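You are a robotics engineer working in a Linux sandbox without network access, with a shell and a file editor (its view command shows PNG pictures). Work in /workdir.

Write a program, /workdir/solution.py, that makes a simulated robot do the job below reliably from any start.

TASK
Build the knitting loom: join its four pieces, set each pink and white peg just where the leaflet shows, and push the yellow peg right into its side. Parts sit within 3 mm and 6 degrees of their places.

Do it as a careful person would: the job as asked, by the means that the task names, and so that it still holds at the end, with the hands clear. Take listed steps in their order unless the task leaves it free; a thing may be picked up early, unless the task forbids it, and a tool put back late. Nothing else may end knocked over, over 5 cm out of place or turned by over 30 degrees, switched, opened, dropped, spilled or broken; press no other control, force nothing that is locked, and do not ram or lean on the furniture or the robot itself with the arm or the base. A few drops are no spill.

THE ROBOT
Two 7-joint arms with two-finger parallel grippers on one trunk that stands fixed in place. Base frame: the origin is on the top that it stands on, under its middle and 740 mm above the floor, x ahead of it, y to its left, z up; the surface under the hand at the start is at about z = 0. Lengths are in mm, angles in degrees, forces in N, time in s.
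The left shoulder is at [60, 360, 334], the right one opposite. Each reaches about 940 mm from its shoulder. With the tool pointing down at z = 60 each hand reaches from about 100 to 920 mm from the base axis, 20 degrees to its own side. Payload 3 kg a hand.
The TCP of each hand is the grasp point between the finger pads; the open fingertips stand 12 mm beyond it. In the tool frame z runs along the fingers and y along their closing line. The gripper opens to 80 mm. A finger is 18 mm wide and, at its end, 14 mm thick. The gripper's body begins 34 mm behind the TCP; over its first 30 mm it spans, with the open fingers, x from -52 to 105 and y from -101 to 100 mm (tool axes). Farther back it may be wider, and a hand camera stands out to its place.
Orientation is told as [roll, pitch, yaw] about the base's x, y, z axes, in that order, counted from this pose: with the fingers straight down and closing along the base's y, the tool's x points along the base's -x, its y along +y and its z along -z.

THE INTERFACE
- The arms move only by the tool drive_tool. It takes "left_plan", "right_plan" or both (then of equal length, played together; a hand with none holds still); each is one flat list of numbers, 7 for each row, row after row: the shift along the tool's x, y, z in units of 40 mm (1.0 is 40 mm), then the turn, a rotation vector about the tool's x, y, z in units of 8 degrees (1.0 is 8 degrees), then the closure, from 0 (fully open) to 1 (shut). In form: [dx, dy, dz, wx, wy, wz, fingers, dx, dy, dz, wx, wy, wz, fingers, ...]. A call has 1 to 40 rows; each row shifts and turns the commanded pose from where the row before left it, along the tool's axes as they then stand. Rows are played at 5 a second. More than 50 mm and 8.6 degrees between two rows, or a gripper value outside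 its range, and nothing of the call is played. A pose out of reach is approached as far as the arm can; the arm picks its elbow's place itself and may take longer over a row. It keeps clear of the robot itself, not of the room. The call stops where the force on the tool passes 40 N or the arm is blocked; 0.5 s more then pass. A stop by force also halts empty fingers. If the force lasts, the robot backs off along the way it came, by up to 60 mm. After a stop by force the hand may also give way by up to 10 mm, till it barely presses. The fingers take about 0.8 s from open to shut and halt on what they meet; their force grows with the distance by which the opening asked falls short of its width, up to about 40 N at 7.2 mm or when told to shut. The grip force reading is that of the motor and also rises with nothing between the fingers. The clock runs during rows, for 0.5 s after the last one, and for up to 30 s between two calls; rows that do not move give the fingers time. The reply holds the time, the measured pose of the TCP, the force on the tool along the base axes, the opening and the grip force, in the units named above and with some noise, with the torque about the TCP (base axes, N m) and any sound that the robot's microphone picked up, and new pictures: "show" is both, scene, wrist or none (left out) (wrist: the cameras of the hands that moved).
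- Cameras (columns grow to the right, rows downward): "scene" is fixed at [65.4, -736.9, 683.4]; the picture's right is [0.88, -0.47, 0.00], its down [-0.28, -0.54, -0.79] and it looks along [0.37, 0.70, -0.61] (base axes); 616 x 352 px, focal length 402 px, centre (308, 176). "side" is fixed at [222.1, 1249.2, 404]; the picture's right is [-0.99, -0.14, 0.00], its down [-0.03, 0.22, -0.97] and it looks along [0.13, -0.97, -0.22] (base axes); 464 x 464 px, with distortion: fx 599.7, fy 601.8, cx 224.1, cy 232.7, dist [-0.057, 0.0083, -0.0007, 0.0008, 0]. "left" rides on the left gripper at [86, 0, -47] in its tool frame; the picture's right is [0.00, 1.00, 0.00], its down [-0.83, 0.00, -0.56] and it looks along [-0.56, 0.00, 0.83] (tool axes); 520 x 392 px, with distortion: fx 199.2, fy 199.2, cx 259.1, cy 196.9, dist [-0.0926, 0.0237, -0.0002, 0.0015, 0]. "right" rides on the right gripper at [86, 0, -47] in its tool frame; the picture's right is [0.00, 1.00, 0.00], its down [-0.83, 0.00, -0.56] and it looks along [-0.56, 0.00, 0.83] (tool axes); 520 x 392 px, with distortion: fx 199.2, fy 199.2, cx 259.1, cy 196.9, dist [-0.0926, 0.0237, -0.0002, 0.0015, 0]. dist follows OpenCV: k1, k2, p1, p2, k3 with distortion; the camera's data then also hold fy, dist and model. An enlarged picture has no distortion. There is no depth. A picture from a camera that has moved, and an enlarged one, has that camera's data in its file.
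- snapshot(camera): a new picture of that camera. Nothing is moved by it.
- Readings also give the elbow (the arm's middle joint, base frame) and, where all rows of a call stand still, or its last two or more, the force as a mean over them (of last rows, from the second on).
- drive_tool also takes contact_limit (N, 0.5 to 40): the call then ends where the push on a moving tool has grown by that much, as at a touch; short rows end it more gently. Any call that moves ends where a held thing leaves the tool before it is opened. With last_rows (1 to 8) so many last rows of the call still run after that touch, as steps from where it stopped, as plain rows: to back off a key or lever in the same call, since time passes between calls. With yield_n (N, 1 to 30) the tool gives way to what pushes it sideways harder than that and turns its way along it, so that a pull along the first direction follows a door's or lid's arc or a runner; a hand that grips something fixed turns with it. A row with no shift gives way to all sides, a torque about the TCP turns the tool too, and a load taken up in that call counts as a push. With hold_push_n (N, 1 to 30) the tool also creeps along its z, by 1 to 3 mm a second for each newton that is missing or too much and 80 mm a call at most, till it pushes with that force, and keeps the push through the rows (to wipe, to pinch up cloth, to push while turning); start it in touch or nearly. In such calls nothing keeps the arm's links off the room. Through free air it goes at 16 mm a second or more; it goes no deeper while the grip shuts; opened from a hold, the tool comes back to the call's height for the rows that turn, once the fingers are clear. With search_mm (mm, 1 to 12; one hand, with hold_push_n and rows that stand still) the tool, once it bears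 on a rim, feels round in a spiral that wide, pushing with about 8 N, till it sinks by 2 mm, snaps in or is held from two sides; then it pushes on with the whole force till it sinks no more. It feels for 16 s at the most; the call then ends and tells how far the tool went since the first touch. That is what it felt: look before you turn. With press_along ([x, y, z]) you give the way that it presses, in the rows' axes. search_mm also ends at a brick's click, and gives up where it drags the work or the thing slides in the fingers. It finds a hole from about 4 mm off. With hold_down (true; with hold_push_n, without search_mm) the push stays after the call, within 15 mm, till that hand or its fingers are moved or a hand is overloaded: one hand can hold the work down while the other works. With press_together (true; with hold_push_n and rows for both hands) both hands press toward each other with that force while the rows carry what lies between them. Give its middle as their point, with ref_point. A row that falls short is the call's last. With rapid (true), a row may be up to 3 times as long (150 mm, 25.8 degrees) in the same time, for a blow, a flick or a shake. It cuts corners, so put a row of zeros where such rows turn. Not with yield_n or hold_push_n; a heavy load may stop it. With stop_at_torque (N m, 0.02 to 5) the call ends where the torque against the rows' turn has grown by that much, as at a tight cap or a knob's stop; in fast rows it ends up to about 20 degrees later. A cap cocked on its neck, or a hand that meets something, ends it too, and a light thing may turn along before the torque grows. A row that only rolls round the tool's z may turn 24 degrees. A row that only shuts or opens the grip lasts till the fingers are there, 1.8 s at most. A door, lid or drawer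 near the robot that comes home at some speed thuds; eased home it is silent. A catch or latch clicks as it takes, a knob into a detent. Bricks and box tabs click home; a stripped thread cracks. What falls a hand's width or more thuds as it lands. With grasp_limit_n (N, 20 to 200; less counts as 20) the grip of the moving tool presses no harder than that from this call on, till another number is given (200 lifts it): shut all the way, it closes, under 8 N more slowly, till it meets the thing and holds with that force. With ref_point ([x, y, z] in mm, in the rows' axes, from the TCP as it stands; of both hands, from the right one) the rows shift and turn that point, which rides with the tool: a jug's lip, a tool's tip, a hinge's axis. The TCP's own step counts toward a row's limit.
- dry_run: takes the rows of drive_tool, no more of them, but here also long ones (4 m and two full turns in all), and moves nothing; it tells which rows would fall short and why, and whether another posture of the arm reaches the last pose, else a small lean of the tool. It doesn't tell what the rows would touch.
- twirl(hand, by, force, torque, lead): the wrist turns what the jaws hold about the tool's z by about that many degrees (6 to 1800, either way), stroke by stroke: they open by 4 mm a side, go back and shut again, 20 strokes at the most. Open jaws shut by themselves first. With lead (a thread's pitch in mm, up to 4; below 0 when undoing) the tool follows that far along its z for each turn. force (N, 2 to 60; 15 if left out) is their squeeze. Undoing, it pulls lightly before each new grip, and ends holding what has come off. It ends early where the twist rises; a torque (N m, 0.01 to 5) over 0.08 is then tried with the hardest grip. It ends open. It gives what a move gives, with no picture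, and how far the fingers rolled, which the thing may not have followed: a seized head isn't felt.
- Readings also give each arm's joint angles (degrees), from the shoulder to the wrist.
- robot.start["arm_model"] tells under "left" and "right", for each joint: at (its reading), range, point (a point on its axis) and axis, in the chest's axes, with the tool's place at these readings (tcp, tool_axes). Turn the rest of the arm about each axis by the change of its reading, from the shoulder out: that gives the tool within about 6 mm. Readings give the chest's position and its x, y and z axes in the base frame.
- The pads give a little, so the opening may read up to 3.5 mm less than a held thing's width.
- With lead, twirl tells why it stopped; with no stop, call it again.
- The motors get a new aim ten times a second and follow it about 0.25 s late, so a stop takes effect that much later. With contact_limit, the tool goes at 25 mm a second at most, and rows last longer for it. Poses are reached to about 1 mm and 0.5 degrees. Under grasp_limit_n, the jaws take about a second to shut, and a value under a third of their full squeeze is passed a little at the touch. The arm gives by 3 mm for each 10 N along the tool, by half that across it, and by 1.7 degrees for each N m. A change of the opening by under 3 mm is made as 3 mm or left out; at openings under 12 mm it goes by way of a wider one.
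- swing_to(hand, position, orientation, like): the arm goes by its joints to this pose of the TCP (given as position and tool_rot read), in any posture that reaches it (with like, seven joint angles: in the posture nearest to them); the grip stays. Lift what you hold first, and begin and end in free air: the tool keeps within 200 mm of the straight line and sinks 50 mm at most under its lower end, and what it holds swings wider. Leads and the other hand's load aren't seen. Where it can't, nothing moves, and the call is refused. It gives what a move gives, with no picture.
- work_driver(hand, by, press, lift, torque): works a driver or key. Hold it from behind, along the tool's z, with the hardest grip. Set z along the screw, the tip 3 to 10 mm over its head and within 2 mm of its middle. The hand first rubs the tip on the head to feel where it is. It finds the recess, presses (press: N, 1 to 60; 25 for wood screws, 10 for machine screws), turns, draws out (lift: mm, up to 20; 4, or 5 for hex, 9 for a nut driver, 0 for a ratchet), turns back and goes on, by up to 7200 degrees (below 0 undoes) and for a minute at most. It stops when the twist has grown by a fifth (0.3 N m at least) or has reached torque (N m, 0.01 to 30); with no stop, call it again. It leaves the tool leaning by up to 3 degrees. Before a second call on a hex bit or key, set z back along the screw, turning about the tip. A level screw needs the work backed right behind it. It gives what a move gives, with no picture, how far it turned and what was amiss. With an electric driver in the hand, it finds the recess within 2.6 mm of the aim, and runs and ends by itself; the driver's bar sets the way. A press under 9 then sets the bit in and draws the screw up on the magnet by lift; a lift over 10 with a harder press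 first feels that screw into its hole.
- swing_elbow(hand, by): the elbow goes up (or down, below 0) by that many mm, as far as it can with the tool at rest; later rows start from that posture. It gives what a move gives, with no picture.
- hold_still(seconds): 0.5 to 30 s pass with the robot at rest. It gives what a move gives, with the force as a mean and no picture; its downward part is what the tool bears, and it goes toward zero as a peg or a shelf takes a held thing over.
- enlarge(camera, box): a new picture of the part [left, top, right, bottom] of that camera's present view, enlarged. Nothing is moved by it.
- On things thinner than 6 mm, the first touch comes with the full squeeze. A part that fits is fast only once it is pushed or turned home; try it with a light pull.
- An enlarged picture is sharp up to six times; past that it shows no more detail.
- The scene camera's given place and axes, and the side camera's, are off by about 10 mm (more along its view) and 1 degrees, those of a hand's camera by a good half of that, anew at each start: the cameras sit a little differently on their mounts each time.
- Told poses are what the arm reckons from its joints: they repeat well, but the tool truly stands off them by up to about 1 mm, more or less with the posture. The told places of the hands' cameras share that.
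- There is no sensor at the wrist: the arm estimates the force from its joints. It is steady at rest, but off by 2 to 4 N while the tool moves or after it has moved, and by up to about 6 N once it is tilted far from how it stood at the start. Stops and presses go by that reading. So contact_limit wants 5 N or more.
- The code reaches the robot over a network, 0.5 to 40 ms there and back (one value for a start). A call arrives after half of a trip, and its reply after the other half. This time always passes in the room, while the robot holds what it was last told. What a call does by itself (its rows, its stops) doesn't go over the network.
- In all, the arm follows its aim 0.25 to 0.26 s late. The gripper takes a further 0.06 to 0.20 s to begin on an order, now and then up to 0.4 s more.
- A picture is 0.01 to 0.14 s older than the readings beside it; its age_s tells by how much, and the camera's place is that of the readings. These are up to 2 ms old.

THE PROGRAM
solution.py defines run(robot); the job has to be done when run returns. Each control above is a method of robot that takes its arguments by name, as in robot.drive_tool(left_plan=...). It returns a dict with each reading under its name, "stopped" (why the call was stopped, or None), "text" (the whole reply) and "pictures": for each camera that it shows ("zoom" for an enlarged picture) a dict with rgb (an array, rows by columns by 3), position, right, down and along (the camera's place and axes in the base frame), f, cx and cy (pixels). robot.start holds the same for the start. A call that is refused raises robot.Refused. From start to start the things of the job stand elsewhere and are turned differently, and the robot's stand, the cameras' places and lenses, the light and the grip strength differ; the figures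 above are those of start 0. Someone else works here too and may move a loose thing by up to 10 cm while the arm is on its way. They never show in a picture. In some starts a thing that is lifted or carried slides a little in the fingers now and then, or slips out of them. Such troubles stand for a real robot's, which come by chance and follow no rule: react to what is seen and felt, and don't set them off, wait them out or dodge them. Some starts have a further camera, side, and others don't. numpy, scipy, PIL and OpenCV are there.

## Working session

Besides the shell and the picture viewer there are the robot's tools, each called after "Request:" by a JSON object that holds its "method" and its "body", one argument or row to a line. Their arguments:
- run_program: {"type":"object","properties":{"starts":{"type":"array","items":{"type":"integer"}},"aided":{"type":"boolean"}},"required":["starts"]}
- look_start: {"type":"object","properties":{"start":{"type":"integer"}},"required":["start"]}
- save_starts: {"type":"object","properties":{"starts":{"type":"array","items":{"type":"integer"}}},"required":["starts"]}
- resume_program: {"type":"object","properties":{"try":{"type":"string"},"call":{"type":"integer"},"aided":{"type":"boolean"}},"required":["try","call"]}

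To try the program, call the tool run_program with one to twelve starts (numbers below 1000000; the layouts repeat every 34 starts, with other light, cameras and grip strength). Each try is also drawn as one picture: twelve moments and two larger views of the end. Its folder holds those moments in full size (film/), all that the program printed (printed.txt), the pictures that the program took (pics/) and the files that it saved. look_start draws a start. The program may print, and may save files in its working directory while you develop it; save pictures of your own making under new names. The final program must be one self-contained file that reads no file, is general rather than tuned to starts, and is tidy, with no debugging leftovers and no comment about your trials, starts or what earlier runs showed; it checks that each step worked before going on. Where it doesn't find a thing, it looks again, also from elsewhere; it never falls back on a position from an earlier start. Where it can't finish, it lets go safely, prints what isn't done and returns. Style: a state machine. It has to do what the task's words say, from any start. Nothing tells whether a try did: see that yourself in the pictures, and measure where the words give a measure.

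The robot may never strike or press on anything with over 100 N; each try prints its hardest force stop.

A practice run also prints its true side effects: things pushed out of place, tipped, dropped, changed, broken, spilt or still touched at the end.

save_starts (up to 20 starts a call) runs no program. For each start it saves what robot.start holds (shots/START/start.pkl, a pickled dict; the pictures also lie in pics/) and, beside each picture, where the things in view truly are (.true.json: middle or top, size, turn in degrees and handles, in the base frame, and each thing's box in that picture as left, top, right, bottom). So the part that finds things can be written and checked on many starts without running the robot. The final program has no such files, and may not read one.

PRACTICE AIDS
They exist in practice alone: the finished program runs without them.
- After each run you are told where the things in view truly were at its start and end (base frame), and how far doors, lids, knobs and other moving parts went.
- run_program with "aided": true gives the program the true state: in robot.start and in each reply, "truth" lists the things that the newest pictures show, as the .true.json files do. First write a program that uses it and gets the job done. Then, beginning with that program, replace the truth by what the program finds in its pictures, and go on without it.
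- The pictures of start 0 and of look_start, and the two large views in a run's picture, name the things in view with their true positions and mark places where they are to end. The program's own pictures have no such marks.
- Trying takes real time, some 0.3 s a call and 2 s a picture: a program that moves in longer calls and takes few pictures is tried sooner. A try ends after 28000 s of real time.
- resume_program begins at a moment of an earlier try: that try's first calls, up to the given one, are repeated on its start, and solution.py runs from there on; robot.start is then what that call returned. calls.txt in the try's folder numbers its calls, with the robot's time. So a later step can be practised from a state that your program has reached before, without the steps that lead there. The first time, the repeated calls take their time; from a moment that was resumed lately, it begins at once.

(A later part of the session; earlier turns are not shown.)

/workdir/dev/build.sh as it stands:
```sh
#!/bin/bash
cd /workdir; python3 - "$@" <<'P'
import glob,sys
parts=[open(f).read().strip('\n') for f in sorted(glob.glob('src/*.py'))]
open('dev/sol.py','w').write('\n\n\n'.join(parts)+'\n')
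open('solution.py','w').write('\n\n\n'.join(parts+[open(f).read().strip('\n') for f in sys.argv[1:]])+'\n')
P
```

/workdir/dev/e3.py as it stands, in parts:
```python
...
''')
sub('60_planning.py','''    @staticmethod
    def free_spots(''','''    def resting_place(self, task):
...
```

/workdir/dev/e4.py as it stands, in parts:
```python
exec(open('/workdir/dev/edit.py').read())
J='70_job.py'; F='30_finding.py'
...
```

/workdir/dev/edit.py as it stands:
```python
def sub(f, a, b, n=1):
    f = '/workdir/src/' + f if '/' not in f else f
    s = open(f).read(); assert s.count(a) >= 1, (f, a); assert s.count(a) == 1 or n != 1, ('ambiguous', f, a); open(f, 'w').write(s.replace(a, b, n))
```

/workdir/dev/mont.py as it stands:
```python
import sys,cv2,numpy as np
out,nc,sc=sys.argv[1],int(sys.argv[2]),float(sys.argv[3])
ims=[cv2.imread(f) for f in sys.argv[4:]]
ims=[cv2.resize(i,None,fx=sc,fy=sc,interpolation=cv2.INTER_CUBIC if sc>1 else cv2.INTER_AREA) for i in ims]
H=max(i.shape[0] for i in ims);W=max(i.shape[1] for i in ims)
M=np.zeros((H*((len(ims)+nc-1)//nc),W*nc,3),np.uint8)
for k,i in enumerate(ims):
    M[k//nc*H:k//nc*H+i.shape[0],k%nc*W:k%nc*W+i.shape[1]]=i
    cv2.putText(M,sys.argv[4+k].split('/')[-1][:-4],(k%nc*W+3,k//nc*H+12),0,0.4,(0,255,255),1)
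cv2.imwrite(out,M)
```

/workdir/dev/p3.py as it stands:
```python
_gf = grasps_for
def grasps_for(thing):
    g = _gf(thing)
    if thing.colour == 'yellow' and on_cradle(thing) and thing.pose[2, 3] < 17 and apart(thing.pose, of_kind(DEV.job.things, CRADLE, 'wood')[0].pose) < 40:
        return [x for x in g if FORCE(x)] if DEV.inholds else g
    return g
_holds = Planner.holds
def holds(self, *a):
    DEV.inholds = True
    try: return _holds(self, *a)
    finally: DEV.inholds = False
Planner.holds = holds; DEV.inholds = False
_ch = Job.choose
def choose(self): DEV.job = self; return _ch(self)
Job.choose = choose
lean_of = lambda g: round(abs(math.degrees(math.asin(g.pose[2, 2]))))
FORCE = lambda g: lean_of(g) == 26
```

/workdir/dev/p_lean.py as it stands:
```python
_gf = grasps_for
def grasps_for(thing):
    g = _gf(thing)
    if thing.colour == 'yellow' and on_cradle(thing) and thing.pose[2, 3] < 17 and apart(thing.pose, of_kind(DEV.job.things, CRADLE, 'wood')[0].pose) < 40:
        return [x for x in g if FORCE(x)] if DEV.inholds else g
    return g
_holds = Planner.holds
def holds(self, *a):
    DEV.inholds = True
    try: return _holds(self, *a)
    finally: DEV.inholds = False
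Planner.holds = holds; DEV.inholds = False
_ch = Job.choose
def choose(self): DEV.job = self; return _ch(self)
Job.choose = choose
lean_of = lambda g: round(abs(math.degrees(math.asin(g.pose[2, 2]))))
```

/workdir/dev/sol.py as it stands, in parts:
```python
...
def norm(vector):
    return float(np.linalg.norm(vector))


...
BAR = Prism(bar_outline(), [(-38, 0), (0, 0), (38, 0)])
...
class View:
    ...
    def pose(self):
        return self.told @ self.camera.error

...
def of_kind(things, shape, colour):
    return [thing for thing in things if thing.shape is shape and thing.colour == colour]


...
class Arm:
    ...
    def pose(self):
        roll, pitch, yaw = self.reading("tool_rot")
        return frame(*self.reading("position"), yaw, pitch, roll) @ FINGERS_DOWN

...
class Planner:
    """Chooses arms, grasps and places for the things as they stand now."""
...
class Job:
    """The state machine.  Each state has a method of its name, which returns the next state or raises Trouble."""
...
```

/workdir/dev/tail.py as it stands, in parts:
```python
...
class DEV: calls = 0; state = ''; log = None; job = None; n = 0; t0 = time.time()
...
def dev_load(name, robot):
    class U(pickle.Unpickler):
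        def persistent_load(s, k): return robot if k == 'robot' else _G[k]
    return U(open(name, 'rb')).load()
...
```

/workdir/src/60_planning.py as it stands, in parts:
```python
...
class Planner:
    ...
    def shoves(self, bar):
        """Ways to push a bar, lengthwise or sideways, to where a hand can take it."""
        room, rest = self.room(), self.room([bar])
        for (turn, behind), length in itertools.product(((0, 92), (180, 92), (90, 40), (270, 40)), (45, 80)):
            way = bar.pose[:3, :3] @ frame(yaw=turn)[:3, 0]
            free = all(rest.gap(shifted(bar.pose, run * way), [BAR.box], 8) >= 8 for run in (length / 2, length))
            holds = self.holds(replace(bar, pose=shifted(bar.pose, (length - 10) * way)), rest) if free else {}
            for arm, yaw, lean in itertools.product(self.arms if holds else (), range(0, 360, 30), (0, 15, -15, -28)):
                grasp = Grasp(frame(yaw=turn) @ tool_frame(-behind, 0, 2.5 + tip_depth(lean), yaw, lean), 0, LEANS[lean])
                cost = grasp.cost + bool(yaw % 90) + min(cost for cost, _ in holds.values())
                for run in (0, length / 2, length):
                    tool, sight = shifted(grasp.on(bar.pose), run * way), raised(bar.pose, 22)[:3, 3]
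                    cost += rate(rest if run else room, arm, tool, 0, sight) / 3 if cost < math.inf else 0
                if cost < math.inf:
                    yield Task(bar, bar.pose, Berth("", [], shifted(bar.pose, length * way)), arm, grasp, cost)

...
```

```bash
cd /workdir && cut -c1-200 runs/044_start36/log.txt | grep -v "fit.*P \|inspect" | head -50; cd runs/044_start36; python3 ../../dev/mont.py /tmp/a.png 4 0.5 $(ls d*.jpg | head -12)
```

```text
CHOOSE call 565 clock 745.4 real 0
  task yellow peg [ 536. -417.   16.] -> spot [388. 248.   5.] right cost 10.42 pick [ -5. 456.  23.  64.  -0.  -2.] put [ 62. 664.  13.  88.  -0.   0.]
FETCH call 566 clock 745.4 real 0
      fit 569 T yellow r 6 q 0.99 n 155 [-0.44 -0.57 -1.07] [0.08 0.15 0.28]
      fit 569 T yellow r 6 q 0.52 n 155 [-0.6  -0.41 -1.14] [ 0.04  0.05 -0.68]
      fit 569 T yellow r 6 q 0.99 n 155 [-0.44 -0.57 -1.07] [0.08 0.15 0.28]
      fit 572 T yellow r 3 q 0.78 n 157 [ 0.18  0.26 -0.22] [0.08 0.01 1.01]
CARRY call 573 clock 755.1 real 5
AIM call 574 clock 762.0 real 10
      fit 575 T yellow r 2 q 0.55 n 128 [-0.78 -0.26  0.08] [-0.06 -1.48 -0.1 ]
      fit 575 T yellow r 2 q 0.01 n 129 [-0.22 -0.   -0.07] [-0.  0.  0.]
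      fit 575 T yellow r 2 q 0.02 n 131 [-0.03 -0.   -0.01] [ 0.18 -0.03 -0.11]
      fit 575 T yellow r 2 q 0.22 n 129 [1.68 0.07 1.36] [-0.33 -0.08  0.03]
      fit 575 T yellow r 9 q 0.71 n 129 [ 0.33 -0.02 -0.52] [-0.22  5.5  -1.05]
LAY call 575 clock 762.0 real 10
RELEASE call 577 clock 764.6 real 12
      fit 579 T yellow r 3 q 0.86 n 154 [ 1.49 -0.79  0.41] [-1.48  1.12 -1.32]
      fit 579 T yellow r 3 q 0.4 n 140 [ 0.08 -0.56  1.45] [-0.47 -0.84  1.06]
      fit 579 T yellow r 3 q 0.44 n 133 [-0.08  0.4   0.85] [-0.76 -0.66  0.53]
CHECK call 580 clock 767.0 real 13
      fit 581 T yellow r 6 q 0.98 n 156 [ 1.02 -0.49 -0.79] [-0.19  0.13 -1.77]
CHOOSE call 581 clock 767.0 real 14
  task yellow peg [390. 248.   5.] -> yellow peg [ 287. -166.   11.] left cost 3.19 pick [-23. 344.  13. -99.  -3.   0.] put [-69. 570.  18. -96.   0.  -0.]
FETCH call 584 clock 775.5 real 17
      fit 587 T yellow r 6 q 0.91 n 137 [ 0.62  1.46 -0.35] [ 0.17 -0.12 -0.3 ]
      fit 587 T yellow r 6 q 0.51 n 131 [-1.3  -1.63 -0.92] [ 0.54 -0.35 -0.15]
      fit 587 T yellow r 6 q 0.91 n 137 [ 0.62  1.46 -0.35] [ 0.17 -0.12 -0.3 ]
      fit 590 T yellow r 3 q 0.96 n 105 [-0.12  0.17  0.78] [ 0.11 -0.02  0.06]
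CARRY call 591 clock 787.4 real 23
AIM call 593 clock 794.4 real 27
      fit 594 T yellow r 2 q 1.0 n 53 [-0.32  0.07 -0.14] [-0.05  0.09  0.04]
      fit 594 G purple+teal r 8 q 0.61 n 273 [ 1.31 -0.77 -0.31] [ 0.17 -0.25 -0.13]
      fit 594 G purple+teal r 0 q 0.27 n 272 [ 0.39 -0.31  0.16] [ 0.14 -0.36  0.27]
      fit 594 G purple r 2 q 0.76 n 200 [ 0.31 -0.18  0.23] [ 0.12 -0.14 -0.13]
      fit 594 G purple r 0 q 0.74 n 200 [ 0.31 -0.17  0.24] [ 0.11 -0.14 -0.12]
ENTER call 594 clock 794.4 real 28
      fit 596 T yellow r 2 q 1.0 n 27 [-0.7   0.12 -0.3 ] [ 0.06  1.13 -0.03]
      fit 596 G purple+teal r 8 q 0.81 n 219 [0.22 0.19 0.29] [ 0.04 -0.12 -0.14]
      fit 596 G purple+teal r 0 q 0.8 n 219 [0.23 0.21 0.3 ] [ 0.04 -0.12 -0.15]
      fit 596 G purple r 2 q 0.85 n 173 [ 0.12 -0.34  0.3 ] [-0.14 -0.2   0.06]
      fit 596 G purple r 0 q 0.85 n 173 [ 0.11 -0.35  0.28] [-0.13 -0.19  0.05]
    meas [-0.66 -0.13 17.78 -0.31  1.1  -0.34] F [-0.9  0.   0.7] w 10.8
      fit 598 T yellow r 2 q 0.92 n 23 [-0.75  0.1  -0.17] [-0.01  0.79 -0.01]
      fit 598 G purple+teal r 8 q 0.8 n 218 [-0.24  0.1  -0.02] [ 0.09 -0.09 -0.16]
      fit 598 G purple+teal r 0 q 0.77 n 217 [-0.22 -0.4  -0.12] [ 0.03 -0.11 -0.11]
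      fit 598 G purple r 2 q 0.81 n 170 [ 0.12 -0.25  0.04] [-0.17 -0.14  0.09]
      fit 598 G purple r 0 q 0.8 n 171 [ 0.15 -0.24  0.07] [-0.14 -0.15  0.07]
    meas [ 0.07  0.55 17.59  0.14 -0.06 -0.18] F [-0.8 -0.8  1.6] w 10.8
      fit 600 T yellow r 2 q 0.88 n 23 [-0.56  0.07 -0.22] [ 0.01  0.66 -0.08]
      fit 600 T yellow r 2 q 0.08 n 15 [-0.22 -0.06 -0.27] [ 0.   -0.06  0.03]
```

View /tmp/a.png

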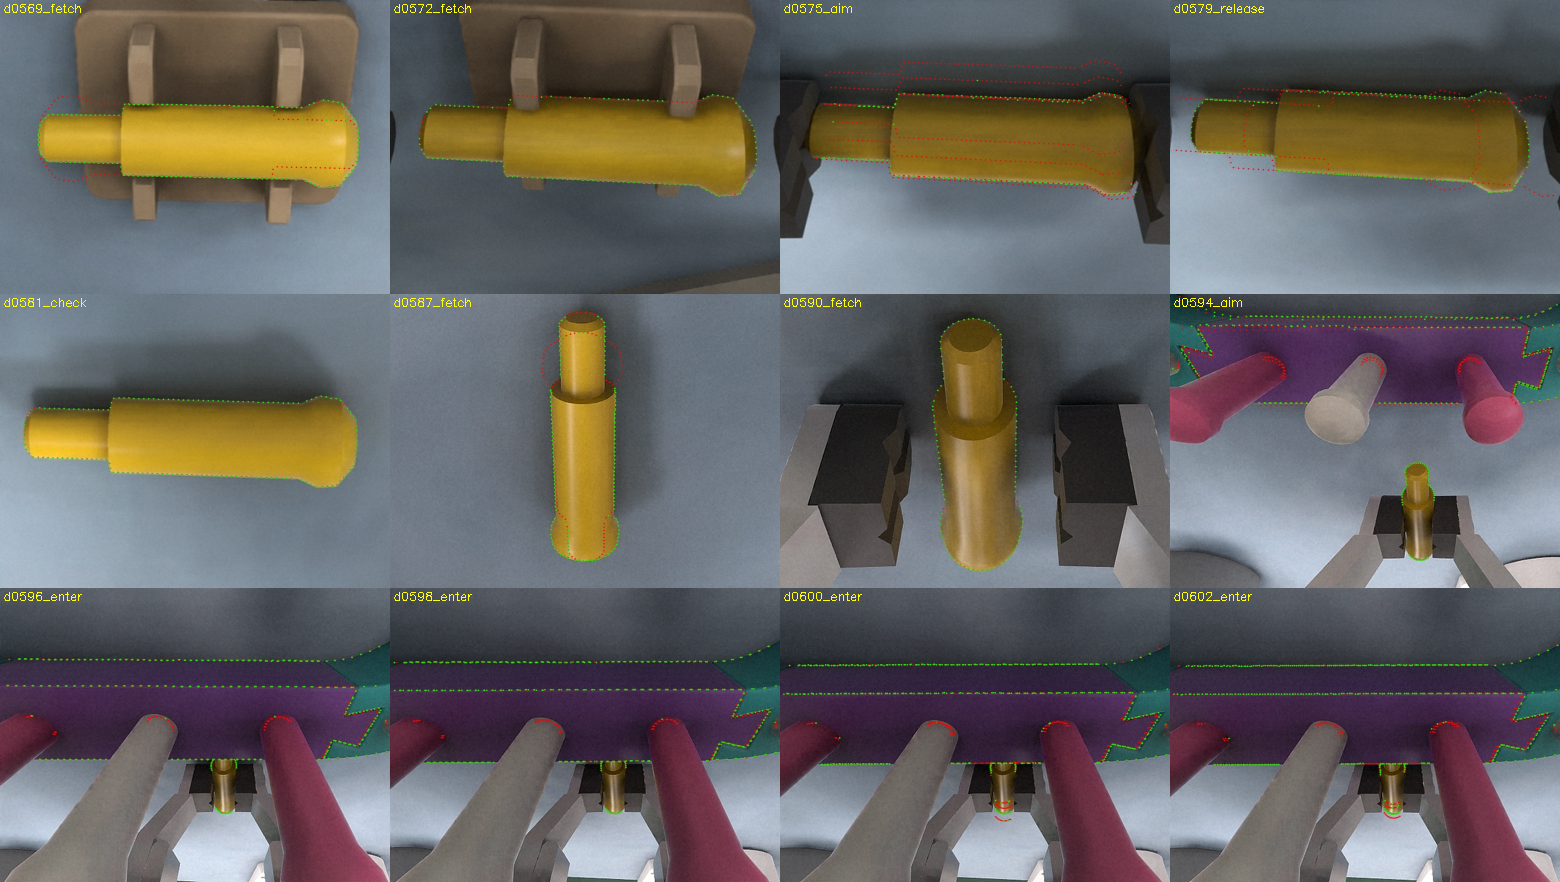

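```bash
cd /workdir && cut -c1-200 runs/044_start36/log.txt | grep -v "   fit" | sed -n '14,50p'; echo "/workdir/runs/042_start36/st0565_choose.pkl 5 /workdir/dev/p3.py" > dev/resume.txt
```

```text
ENTER call 594 clock 794.4 real 28
    meas [-0.66 -0.13 17.78 -0.31  1.1  -0.34] F [-0.9  0.   0.7] w 10.8
    meas [ 0.07  0.55 17.59  0.14 -0.06 -0.18] F [-0.8 -0.8  1.6] w 10.8
    meas [-0.18 -0.73 16.26  0.22 -0.22 -0.31] F [-0.2 -0.9  1.5] w 10.8
    meas [-0.12 -0.6  16.55  0.39 -0.14 -0.29] F [-0.2 -0.9  1.5] w 10.8
    meas [ 0.52 -0.15 16.53 -0.31  0.46  0.42] F [1.4 0.6 0.4] w 10.8
    meas [ 0.44  0.04 10.42  1.15 -0.58  0.52] F [-2.2 -0.3  2.8] w 10.8
AIM call 607 clock 806.9 real 45
ENTER call 608 clock 806.9 real 46
    meas [-0.89  0.66 17.86  0.21  1.16 -0.3 ] F [ 0.3 -0.2  1.4] w 10.8
    meas [ 0.09 -0.1  16.28  0.17 -0.2  -0.25] F [-0.8 -0.5  0.2] w 10.8
    meas [ 0.34 -0.09  6.85  0.5  -0.65 -0.3 ] F [-0.2 -1.9  2.4] w 10.8
SEAT call 614 clock 813.0 real 53
    meas [ 0.26 -0.13  7.05  0.36 -0.68 -0.16] F [-0.2 -1.9  2.4] w 10.8
    meas [ 0.36  0.07  2.6   2.17 -0.51 -0.21] F [-1.7 -1.4  4.7] w 10.8
    meas [ 0.38  0.08  0.91  1.96 -0.53 -0.22] F [-1.3 -2.2  5. ] w 10.8
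RELEASE call 619 clock 817.4 real 67
CHECK call 622 clock 820.2 real 71
  seated yellow peg misfit 0.2 [ 0.06  0.02 -0.07]
CHOOSE call 623 clock 820.2 real 71
INSPECT call 623 clock 820.2 real 71
PARK call 629 clock 833.1 real 79
```

Request:
{"method": "resume_program", "body": {
  "try": "042_start36",
  "call": 565
}}

```text
start 36: the program ran to its end; ended at 819 s after 47 calls; force stops 0; side effects: none; picture: runs/045_start36/film.png
truly, at the start (base frame, mm): knitting loom bar middle [307.0, -190.0, 11.0], turned -15.0 degrees; knitting loom bar middle [334.0, -62.0, 11.0], turned 67.0 degrees; knitting loom bend middle [141.0, -31.0, 11.0], turned -78.0 degrees; knitting loom bend middle [102.0, -533.0, 11.0], turned -1.0 degrees; loom peg middle [185.0, 168.0, 26.0], turned 170.0 degrees; loom peg middle [269.0, 68.0, 36.0], turned -90.0 degrees; loom peg middle [313.0, 112.0, 36.0], turned -90.0 degrees; loom peg middle [313.0, 68.0, 36.0], turned -90.0 degrees; loom peg middle [357.0, 112.0, 36.0], turned -90.0 degrees; loom peg middle [357.0, 68.0, 36.0], turned -90.0 degrees; loom peg middle [401.0, 112.0, 36.0], turned -90.0 degrees; loom peg middle [274.0, -557.0, 36.0], turned -90.0 degrees; loom peg middle [274.0, -601.0, 36.0], turned -90.0 degrees; loom peg middle [318.0, -557.0, 36.0], turned -90.0 degrees; loom peg middle [318.0, -601.0, 36.0], turned -90.0 degrees; loom peg middle [362.0, -557.0, 36.0], turned -90.0 degrees
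truly, at the end (base frame, mm): knitting loom bar middle [288.0, -147.0, 11.0], turned -74.0 degrees; knitting loom bar middle [384.0, -121.0, 11.0], turned 106.0 degrees; knitting loom bend middle [312.0, -48.0, 11.0], turned 106.0 degrees; knitting loom bend middle [361.0, -220.0, 11.0], turned -75.0 degrees; loom peg middle [359.0, -48.0, 34.0], turned 142.0 degrees; loom peg middle [402.0, -195.0, 34.0], turned -161.0 degrees; loom peg middle [299.0, -184.0, 34.0], turned -102.0 degrees; loom peg middle [385.0, -121.0, 34.0], turned -123.0 degrees; loom peg middle [346.0, -239.0, 34.0], turned -131.0 degrees; loom peg middle [290.0, -40.0, 34.0], turned -44.0 degrees; loom peg middle [278.0, -111.0, 34.0], turned -63.0 degrees; loom peg middle [288.0, -147.0, 34.0], turned 44.0 degrees; loom peg middle [313.0, -219.0, 34.0], turned -101.0 degrees; loom peg middle [326.0, -29.0, 34.0], turned -89.0 degrees; loom peg middle [374.0, -84.0, 34.0], turned 28.0 degrees; loom peg middle [271.0, -73.0, 34.0], turned 8.0 degrees
The loom is built.
tasks 2 setbacks 0 calls 612 clock 819.0 real 51
```

```bash
cd /workdir && cut -c1-200 runs/045_start36/log.txt | grep -v "fit.* G " | head -16; ls runs/042_start36/st00*; grep "  task" runs/042_start36/log.txt | head -5 | cut -c1-150
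cat > dev/p4.py <<'E'
_holds = Planner.holds
P0 = of_kind(dev_load(open('/workdir/dev/resume.txt').read().split()[0], None)[0].things, BAR, 'purple')[0].place
def holds(self, thing, room=None):
    if thing.colour == 'purple' and norm(thing.place - P0) < 25: return {}
    h = _holds(self, thing, room)
    return h
Planner.holds = holds
_opt = Job.options
def options(self, seats):
    return (t for t in _opt(self, seats) if t.thing.colour == 'purple')
Job.options = options
E
cat > dev/p5.py <<'E'
_gf = grasps_for
def grasps_for(thing):
    g = _gf(thing)
    return [x for x in g if abs(x.skew) == 45 and abs(x.pose[0, 3]) > 40] if thing.shape is BAR and DEV.inholds and not DEV.job.history else g
''' '''
E
cat dev/p_lean.py | sed -n '7,100p' >> dev/p5.py
```

```text
CHOOSE call 565 clock 745.4 real 0
  task yellow peg [ 536. -417.   16.] -> spot [398. 238.   5.] right cost 9.8 pick [ -5. 454.  26. -22.  26.   9.] put [ 62. 663.  16. -32.  28.  -0.]
FETCH call 566 clock 745.4 real 1
      fit 569 T yellow r 6 q 1.0 n 146 [-0.17  0.44 -0.12] [ 0.16  0.24 -0.17]
      fit 569 T yellow r 6 q 0.55 n 147 [-0.81  0.88 -0.52] [ 0.12  0.19 -0.3 ]
      fit 569 T yellow r 6 q 1.0 n 146 [-0.17  0.44 -0.12] [ 0.16  0.24 -0.17]
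      fit 572 T yellow r 3 q 1.0 n 134 [-0.55  0.25  0.15] [ 0.11 -0.03  0.15]
CARRY call 573 clock 754.6 real 6
AIM call 574 clock 761.6 real 10
      fit 575 T yellow r 2 q 0.94 n 70 [-0.06 -0.05  0.43] [-0.01 -0.1  -0.01]
LAY call 575 clock 761.6 real 10
RELEASE call 577 clock 763.8 real 12
      fit 579 T yellow r 3 q 0.99 n 135 [-0.5  -3.69 -0.19] [-0.9   0.06 -1.93]
      fit 579 T yellow r 3 q 0.99 n 137 [-0.52  4.06 -0.18] [-0.4   0.08 -1.66]
      fit 579 T yellow r 3 q 0.31 n 103 [-0.57  0.6  -1.91] [ 0.75 -1.7  -1.03]
CHECK call 580 clock 766.3 real 14
runs/042_start36/st0053_choose.pkl
runs/042_start36/st0056_choose.pkl
runs/042_start36/st0057_fetch.pkl
runs/042_start36/st0064_carry.pkl
runs/042_start36/st0065_recover.pkl
  task teal bar [334. -62.   0.] -> spot [480. 330.   0.] left cost 1.02 pick [-57. 503.  14. -56.  -0.   0.] put [ -4. 421.  14. -26.  -0.   0.]
  task purple bar [ 307. -190.    0.] -> purple bar [ 282. -148.    0.] left cost 0.26 pick [-66. 603.  14.  51.  -0.   0.] put [-66. 554.  14.  -9.  
  task teal bend [134.  -0.   0.] -> left bend [318. -80.   0.] right cost 0.83 pick [ 72. 341.  14. 150.  -0.   0.] put [ 55. 386.  14. -10.  -0.   0
  task teal bend [  70. -533.    0.] -> spot [ 152. -736.    0.] right cost 6.74 pick [-71. 183.  17. -20.  40.   0.] put [-69. 376.  17.   9.  40.   
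  task teal bend [ 152. -736.    0.] -> right bend [ 344. -192.   -0.] right cost 1.7 pick [-69. 402.  16. 159.  15.   0.] put [ 24. 296.  16. -40.  1
```

```bash
cd /workdir && sed -i "/^''' '''$/d" dev/p5.py; cat dev/p5.py | head -8; echo "/workdir/runs/042_start36/st0056_choose.pkl 2 /workdir/dev/p4.py" > dev/resume.txt
```

```text
_gf = grasps_for
def grasps_for(thing):
    g = _gf(thing)
    return [x for x in g if abs(x.skew) == 45 and abs(x.pose[0, 3]) > 40] if thing.shape is BAR and DEV.inholds and not DEV.job.history else g
_holds = Planner.holds
def holds(self, *a):
    DEV.inholds = True
    try: return _holds(self, *a)
```

Request:
{"method": "resume_program", "body": {
  "try": "042_start36",
  "call": 56
}}

```text
start 36: the program ran to its end; ended at 228 s after 131 calls; force stops 0; side effects: none; picture: runs/046_start36/film.png
truly, at the start (base frame, mm): knitting loom bar middle [307.0, -190.0, 11.0], turned -15.0 degrees; knitting loom bar middle [334.0, -62.0, 11.0], turned 67.0 degrees; knitting loom bend middle [141.0, -31.0, 11.0], turned -78.0 degrees; knitting loom bend middle [102.0, -533.0, 11.0], turned -1.0 degrees; loom peg middle [185.0, 168.0, 26.0], turned 170.0 degrees; loom peg middle [269.0, 68.0, 36.0], turned -90.0 degrees; loom peg middle [313.0, 112.0, 36.0], turned -90.0 degrees; loom peg middle [313.0, 68.0, 36.0], turned -90.0 degrees; loom peg middle [357.0, 112.0, 36.0], turned -90.0 degrees; loom peg middle [357.0, 68.0, 36.0], turned -90.0 degrees; loom peg middle [401.0, 112.0, 36.0], turned -90.0 degrees; loom peg middle [274.0, -557.0, 36.0], turned -90.0 degrees; loom peg middle [274.0, -601.0, 36.0], turned -90.0 degrees; loom peg middle [318.0, -557.0, 36.0], turned -90.0 degrees; loom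 peg middle [318.0, -601.0, 36.0], turned -90.0 degrees; loom peg middle [362.0, -557.0, 36.0], turned -90.0 degrees
truly, at the end (base frame, mm): knitting loom bar middle [301.0, -217.0, 11.0], turned -15.0 degrees; knitting loom bar middle [334.0, -62.0, 11.0], turned 67.0 degrees; knitting loom bend middle [141.0, -31.0, 11.0], turned -78.0 degrees; knitting loom bend middle [102.0, -533.0, 11.0], turned -1.0 degrees; loom peg middle [185.0, 168.0, 26.0], turned 170.0 degrees; loom peg middle [269.0, 68.0, 36.0], turned -90.0 degrees; loom peg middle [313.0, 112.0, 36.0], turned -90.0 degrees; loom peg middle [313.0, 68.0, 36.0], turned -90.0 degrees; loom peg middle [357.0, 112.0, 36.0], turned -90.0 degrees; loom peg middle [357.0, 68.0, 36.0], turned -90.0 degrees; loom peg middle [401.0, 112.0, 36.0], turned -90.0 degrees; loom peg middle [274.0, -557.0, 36.0], turned -90.0 degrees; loom peg middle [274.0, -601.0, 36.0], turned -90.0 degrees; loom peg middle [318.0, -557.0, 36.0], turned -90.0 degrees; loom peg middle [318.0, -601.0, 36.0], turned -90.0 degrees; loom peg middle [362.0, -557.0, 36.0], turned -90.0 degrees
call 131 LAY: the left hand did not arrive: stopped in row 2 (left hand): the force on the tool changed by as much as was asked; the commanded pose now lies on the row's line, as far along as the tool got
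Not done: purple bar, right bend, left bend, teal bar, pink peg 1, white peg 1, pink peg 2, white peg 2, pink peg 3, white peg 3, pink peg 4, white peg 4, pink peg 5, white peg 5, pink peg 6, white peg 6, pink peg 7, white peg 7, yellow peg
tasks 2 setbacks 1 calls 187 clock 227.7 real 205
```

```bash
cd /workdir && cut -c1-200 runs/046_start36/log.txt | head -40; cd runs/046_start36; python3 ../../dev/mont.py /tmp/a.png 4 0.5 $(ls d*.jpg | head -12)
```

```text
CHOOSE call 56 clock 68.8 real 28
  task purple bar [ 308. -190.    0.] -> spot [ 297. -234.    0.] left cost 0.24 pick [-63. 573.  14. -41.  -0.   0.] put [-66. 607.  14. -39.  -0.   0.]
FETCH call 58 clock 72.7 real 31
      fit 61 P purple r 6 q 0.98 n 240 [-0.55  0.2   0.24] [ 0.55 -0.22  0.05]
      fit 64 P purple r 3 q 0.66 n 130 [ 0.16 -0.38  0.38] [ 0.07 -0.13  0.03]
SHOVE call 64 clock 79.3 real 35
SURVEY call 66 clock 83.7 real 37
  found {'teal_f': 3, 'purple_f': 1, 'wood_f': 3, 'pink': 7, 'white': 7, 'yellow': 1} lying 0 seated 0
CHOOSE call 117 clock 118.3 real 89
FIND_SIDE_HOLE call 117 clock 118.3 real 89
      fit 120 P purple r 6 q 1.0 n 276 [1.08 0.03 0.55] [ 0.46 -0.18 -0.05]
  side hole contrast 0.0
CHOOSE call 120 clock 146.3 real 98
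PLAN_SITE call 120 clock 146.3 real 98
  site [ 300. -165.] 135.0
CHOOSE call 120 clock 146.3 real 117
  task purple bar [ 302. -218.    0.] -> purple bar [ 335. -130.    0.] left cost 0.56 pick [ -67.  626.   14. -127.   -0.    0.] put [-61. 562.  14.  16.  -0.   0.]
FETCH call 121 clock 146.3 real 123
      fit 124 P purple r 6 q 0.94 n 233 [ 0.22 -0.76  0.18] [-0.06  0.05  0.12]
      fit 127 P purple r 3 q 0.93 n 212 [ 0.3   0.45 -0.22] [-0.26 -0.02  0.01]
CARRY call 128 clock 175.3 real 130
AIM call 129 clock 181.4 real 138
      fit 130 P purple r 2 q 0.92 n 211 [-0.23  0.08 -0.05] [-0.34  0.14 -0.01]
LAY call 130 clock 181.4 real 138
    ! 131 drive_tool stopped in row 2 (left hand): the force on the tool changed by as much as was asked; the commanded pose now lies on the row's line, as far along as the tool got  [[-0.9, 0.1, -1.7
  TROUBLE the left hand did not arrive: stopped in row 2 (left hand): the force on the tool changed by as much as was asked; the commanded pose now lies on the row's line, as far along as the tool got
RECOVER call 131 clock 182.5 real 140
SURVEY call 136 clock 194.3 real 152
  found {'teal_f': 3, 'purple_f': 1, 'wood_f': 3, 'pink': 7, 'white': 7, 'yellow': 1} lying 0 seated 0
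CHOOSE call 187 clock 227.7 real 205
PARK call 187 clock 227.7 real 205
```

View /tmp/a.png

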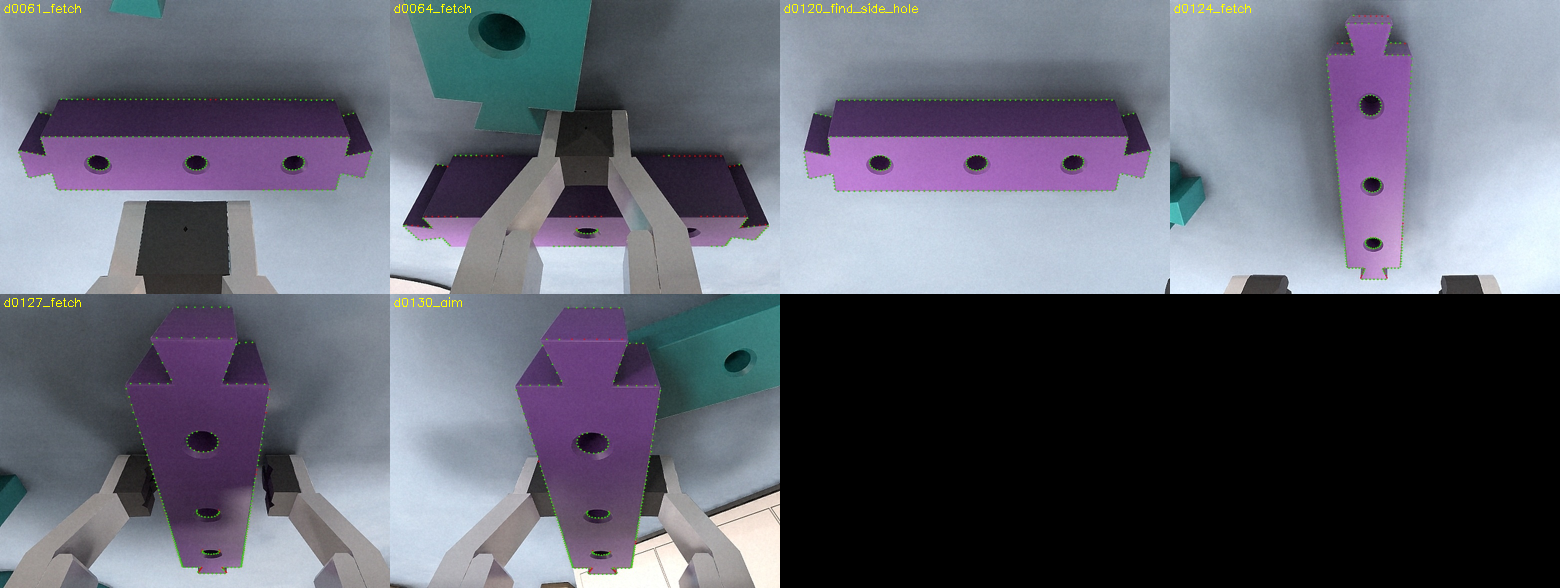

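```bash
cd /workdir && python3 - <<'E'
exec(open('dev/edit.py').read())
sub('60_planning.py','(45, 80)):','(50, 90)):')
sub('60_planning.py','(length - 10) * way','(length - 15) * way')
E
bash dev/build.sh dev/tail.py; echo "/workdir/runs/042_start36/st0056_choose.pkl 1 /workdir/dev/p5.py" > dev/resume.txt
```

```text
(no output)
```

Request:
{"method": "resume_program", "body": {
  "try": "042_start36",
  "call": 56
}}

```text
start 36: the program ran to its end; ended at 123 s after 69 calls; force stops 0; side effects: none; picture: runs/047_start36/film.png
truly, at the start (base frame, mm): knitting loom bar middle [307.0, -190.0, 11.0], turned -15.0 degrees; knitting loom bar middle [334.0, -62.0, 11.0], turned 67.0 degrees; knitting loom bend middle [141.0, -31.0, 11.0], turned -78.0 degrees; knitting loom bend middle [102.0, -533.0, 11.0], turned -1.0 degrees; loom peg middle [185.0, 168.0, 26.0], turned 170.0 degrees; loom peg middle [269.0, 68.0, 36.0], turned -90.0 degrees; loom peg middle [313.0, 112.0, 36.0], turned -90.0 degrees; loom peg middle [313.0, 68.0, 36.0], turned -90.0 degrees; loom peg middle [357.0, 112.0, 36.0], turned -90.0 degrees; loom peg middle [357.0, 68.0, 36.0], turned -90.0 degrees; loom peg middle [401.0, 112.0, 36.0], turned -90.0 degrees; loom peg middle [274.0, -557.0, 36.0], turned -90.0 degrees; loom peg middle [274.0, -601.0, 36.0], turned -90.0 degrees; loom peg middle [318.0, -557.0, 36.0], turned -90.0 degrees; loom peg middle [318.0, -601.0, 36.0], turned -90.0 degrees; loom peg middle [362.0, -557.0, 36.0], turned -90.0 degrees
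truly, at the end (base frame, mm): knitting loom bar middle [307.0, -190.0, 11.0], turned -15.0 degrees; knitting loom bar middle [456.0, 271.0, 11.0], turned 104.0 degrees; knitting loom bend middle [141.0, -31.0, 11.0], turned -78.0 degrees; knitting loom bend middle [102.0, -533.0, 11.0], turned -1.0 degrees; loom peg middle [185.0, 168.0, 26.0], turned 170.0 degrees; loom peg middle [269.0, 68.0, 36.0], turned -90.0 degrees; loom peg middle [313.0, 112.0, 36.0], turned -90.0 degrees; loom peg middle [313.0, 68.0, 36.0], turned -90.0 degrees; loom peg middle [357.0, 112.0, 36.0], turned -90.0 degrees; loom peg middle [357.0, 68.0, 36.0], turned -90.0 degrees; loom peg middle [401.0, 112.0, 36.0], turned -90.0 degrees; loom peg middle [274.0, -557.0, 36.0], turned -90.0 degrees; loom peg middle [274.0, -601.0, 36.0], turned -90.0 degrees; loom peg middle [318.0, -557.0, 36.0], turned -90.0 degrees; loom peg middle [318.0, -601.0, 36.0], turned -90.0 degrees; loom peg middle [362.0, -557.0, 36.0], turned -90.0 degrees
call 71 CHECK: the teal bar is not where it was
Not done: purple bar, right bend, left bend, teal bar, pink peg 1, white peg 1, pink peg 2, white peg 2, pink peg 3, white peg 3, pink peg 4, white peg 4, pink peg 5, white peg 5, pink peg 6, white peg 6, pink peg 7, white peg 7, yellow peg
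tasks 1 setbacks 1 calls 125 clock 123.4 real 68
```

```bash
cd /workdir && cut -c1-200 runs/047_start36/log.txt | head -24; cd runs/047_start36; python3 ../../dev/mont.py /tmp/a.png 4 0.5 $(ls d*.jpg | head -4)
```

```text
CHOOSE call 56 clock 68.8 real 0
  task teal bar [334. -62.   0.] -> spot [450. 255.   0.] left cost 10.72 pick [-61. 529.  14.  -7.  -0.   0.] put [-19. 437.  14. -41.  -0.   0.]
FETCH call 57 clock 68.8 real 1
      fit 60 P teal r 6 q 1.0 n 271 [ 0.23 -0.01  0.14] [-0.07  0.18 -0.08]
      fit 63 P teal r 3 q 0.99 n 215 [-0.39  0.09  0.21] [-0.12  0.15 -0.02]
CARRY call 64 clock 77.0 real 6
AIM call 65 clock 81.6 real 10
      fit 66 P teal r 2 q 0.1 n 153 [ 0.92 -0.31 -0.37] [-0.57  1.3  -0.69]
      fit 66 P teal r 2 q 0.1 n 153 [ 0.55 -0.37  0.04] [-0.56  1.11 -0.68]
      fit 66 P teal r 2 q 0.13 n 166 [-0.37 -0.17 -0.1 ] [-0.13 -0.94 -1.26]
      fit 66 P teal r 2 q 0.12 n 172 [0.4  0.8  0.12] [-0.17  1.67  0.18]
      fit 66 P teal r 9 q 0.14 n 165 [1.68 1.37 3.22] [-0.9   1.29  0.42]
LAY call 66 clock 81.6 real 11
RELEASE call 68 clock 84.6 real 14
CHECK call 70 clock 87.0 real 15
      fit 71 P teal r 6 q 0.04 n 203 [-0.36  2.55 -0.5 ] [ 0.09  0.06 -0.09]
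  TROUBLE the teal bar is not where it was
RECOVER call 71 clock 87.0 real 16
SURVEY call 74 clock 90.6 real 18
  found {'purple_f': 1, 'teal_f': 3, 'wood_f': 3, 'pink': 7, 'white': 7, 'yellow': 1} lying 0 seated 0
CHOOSE call 125 clock 123.4 real 68
PARK call 125 clock 123.4 real 68
```

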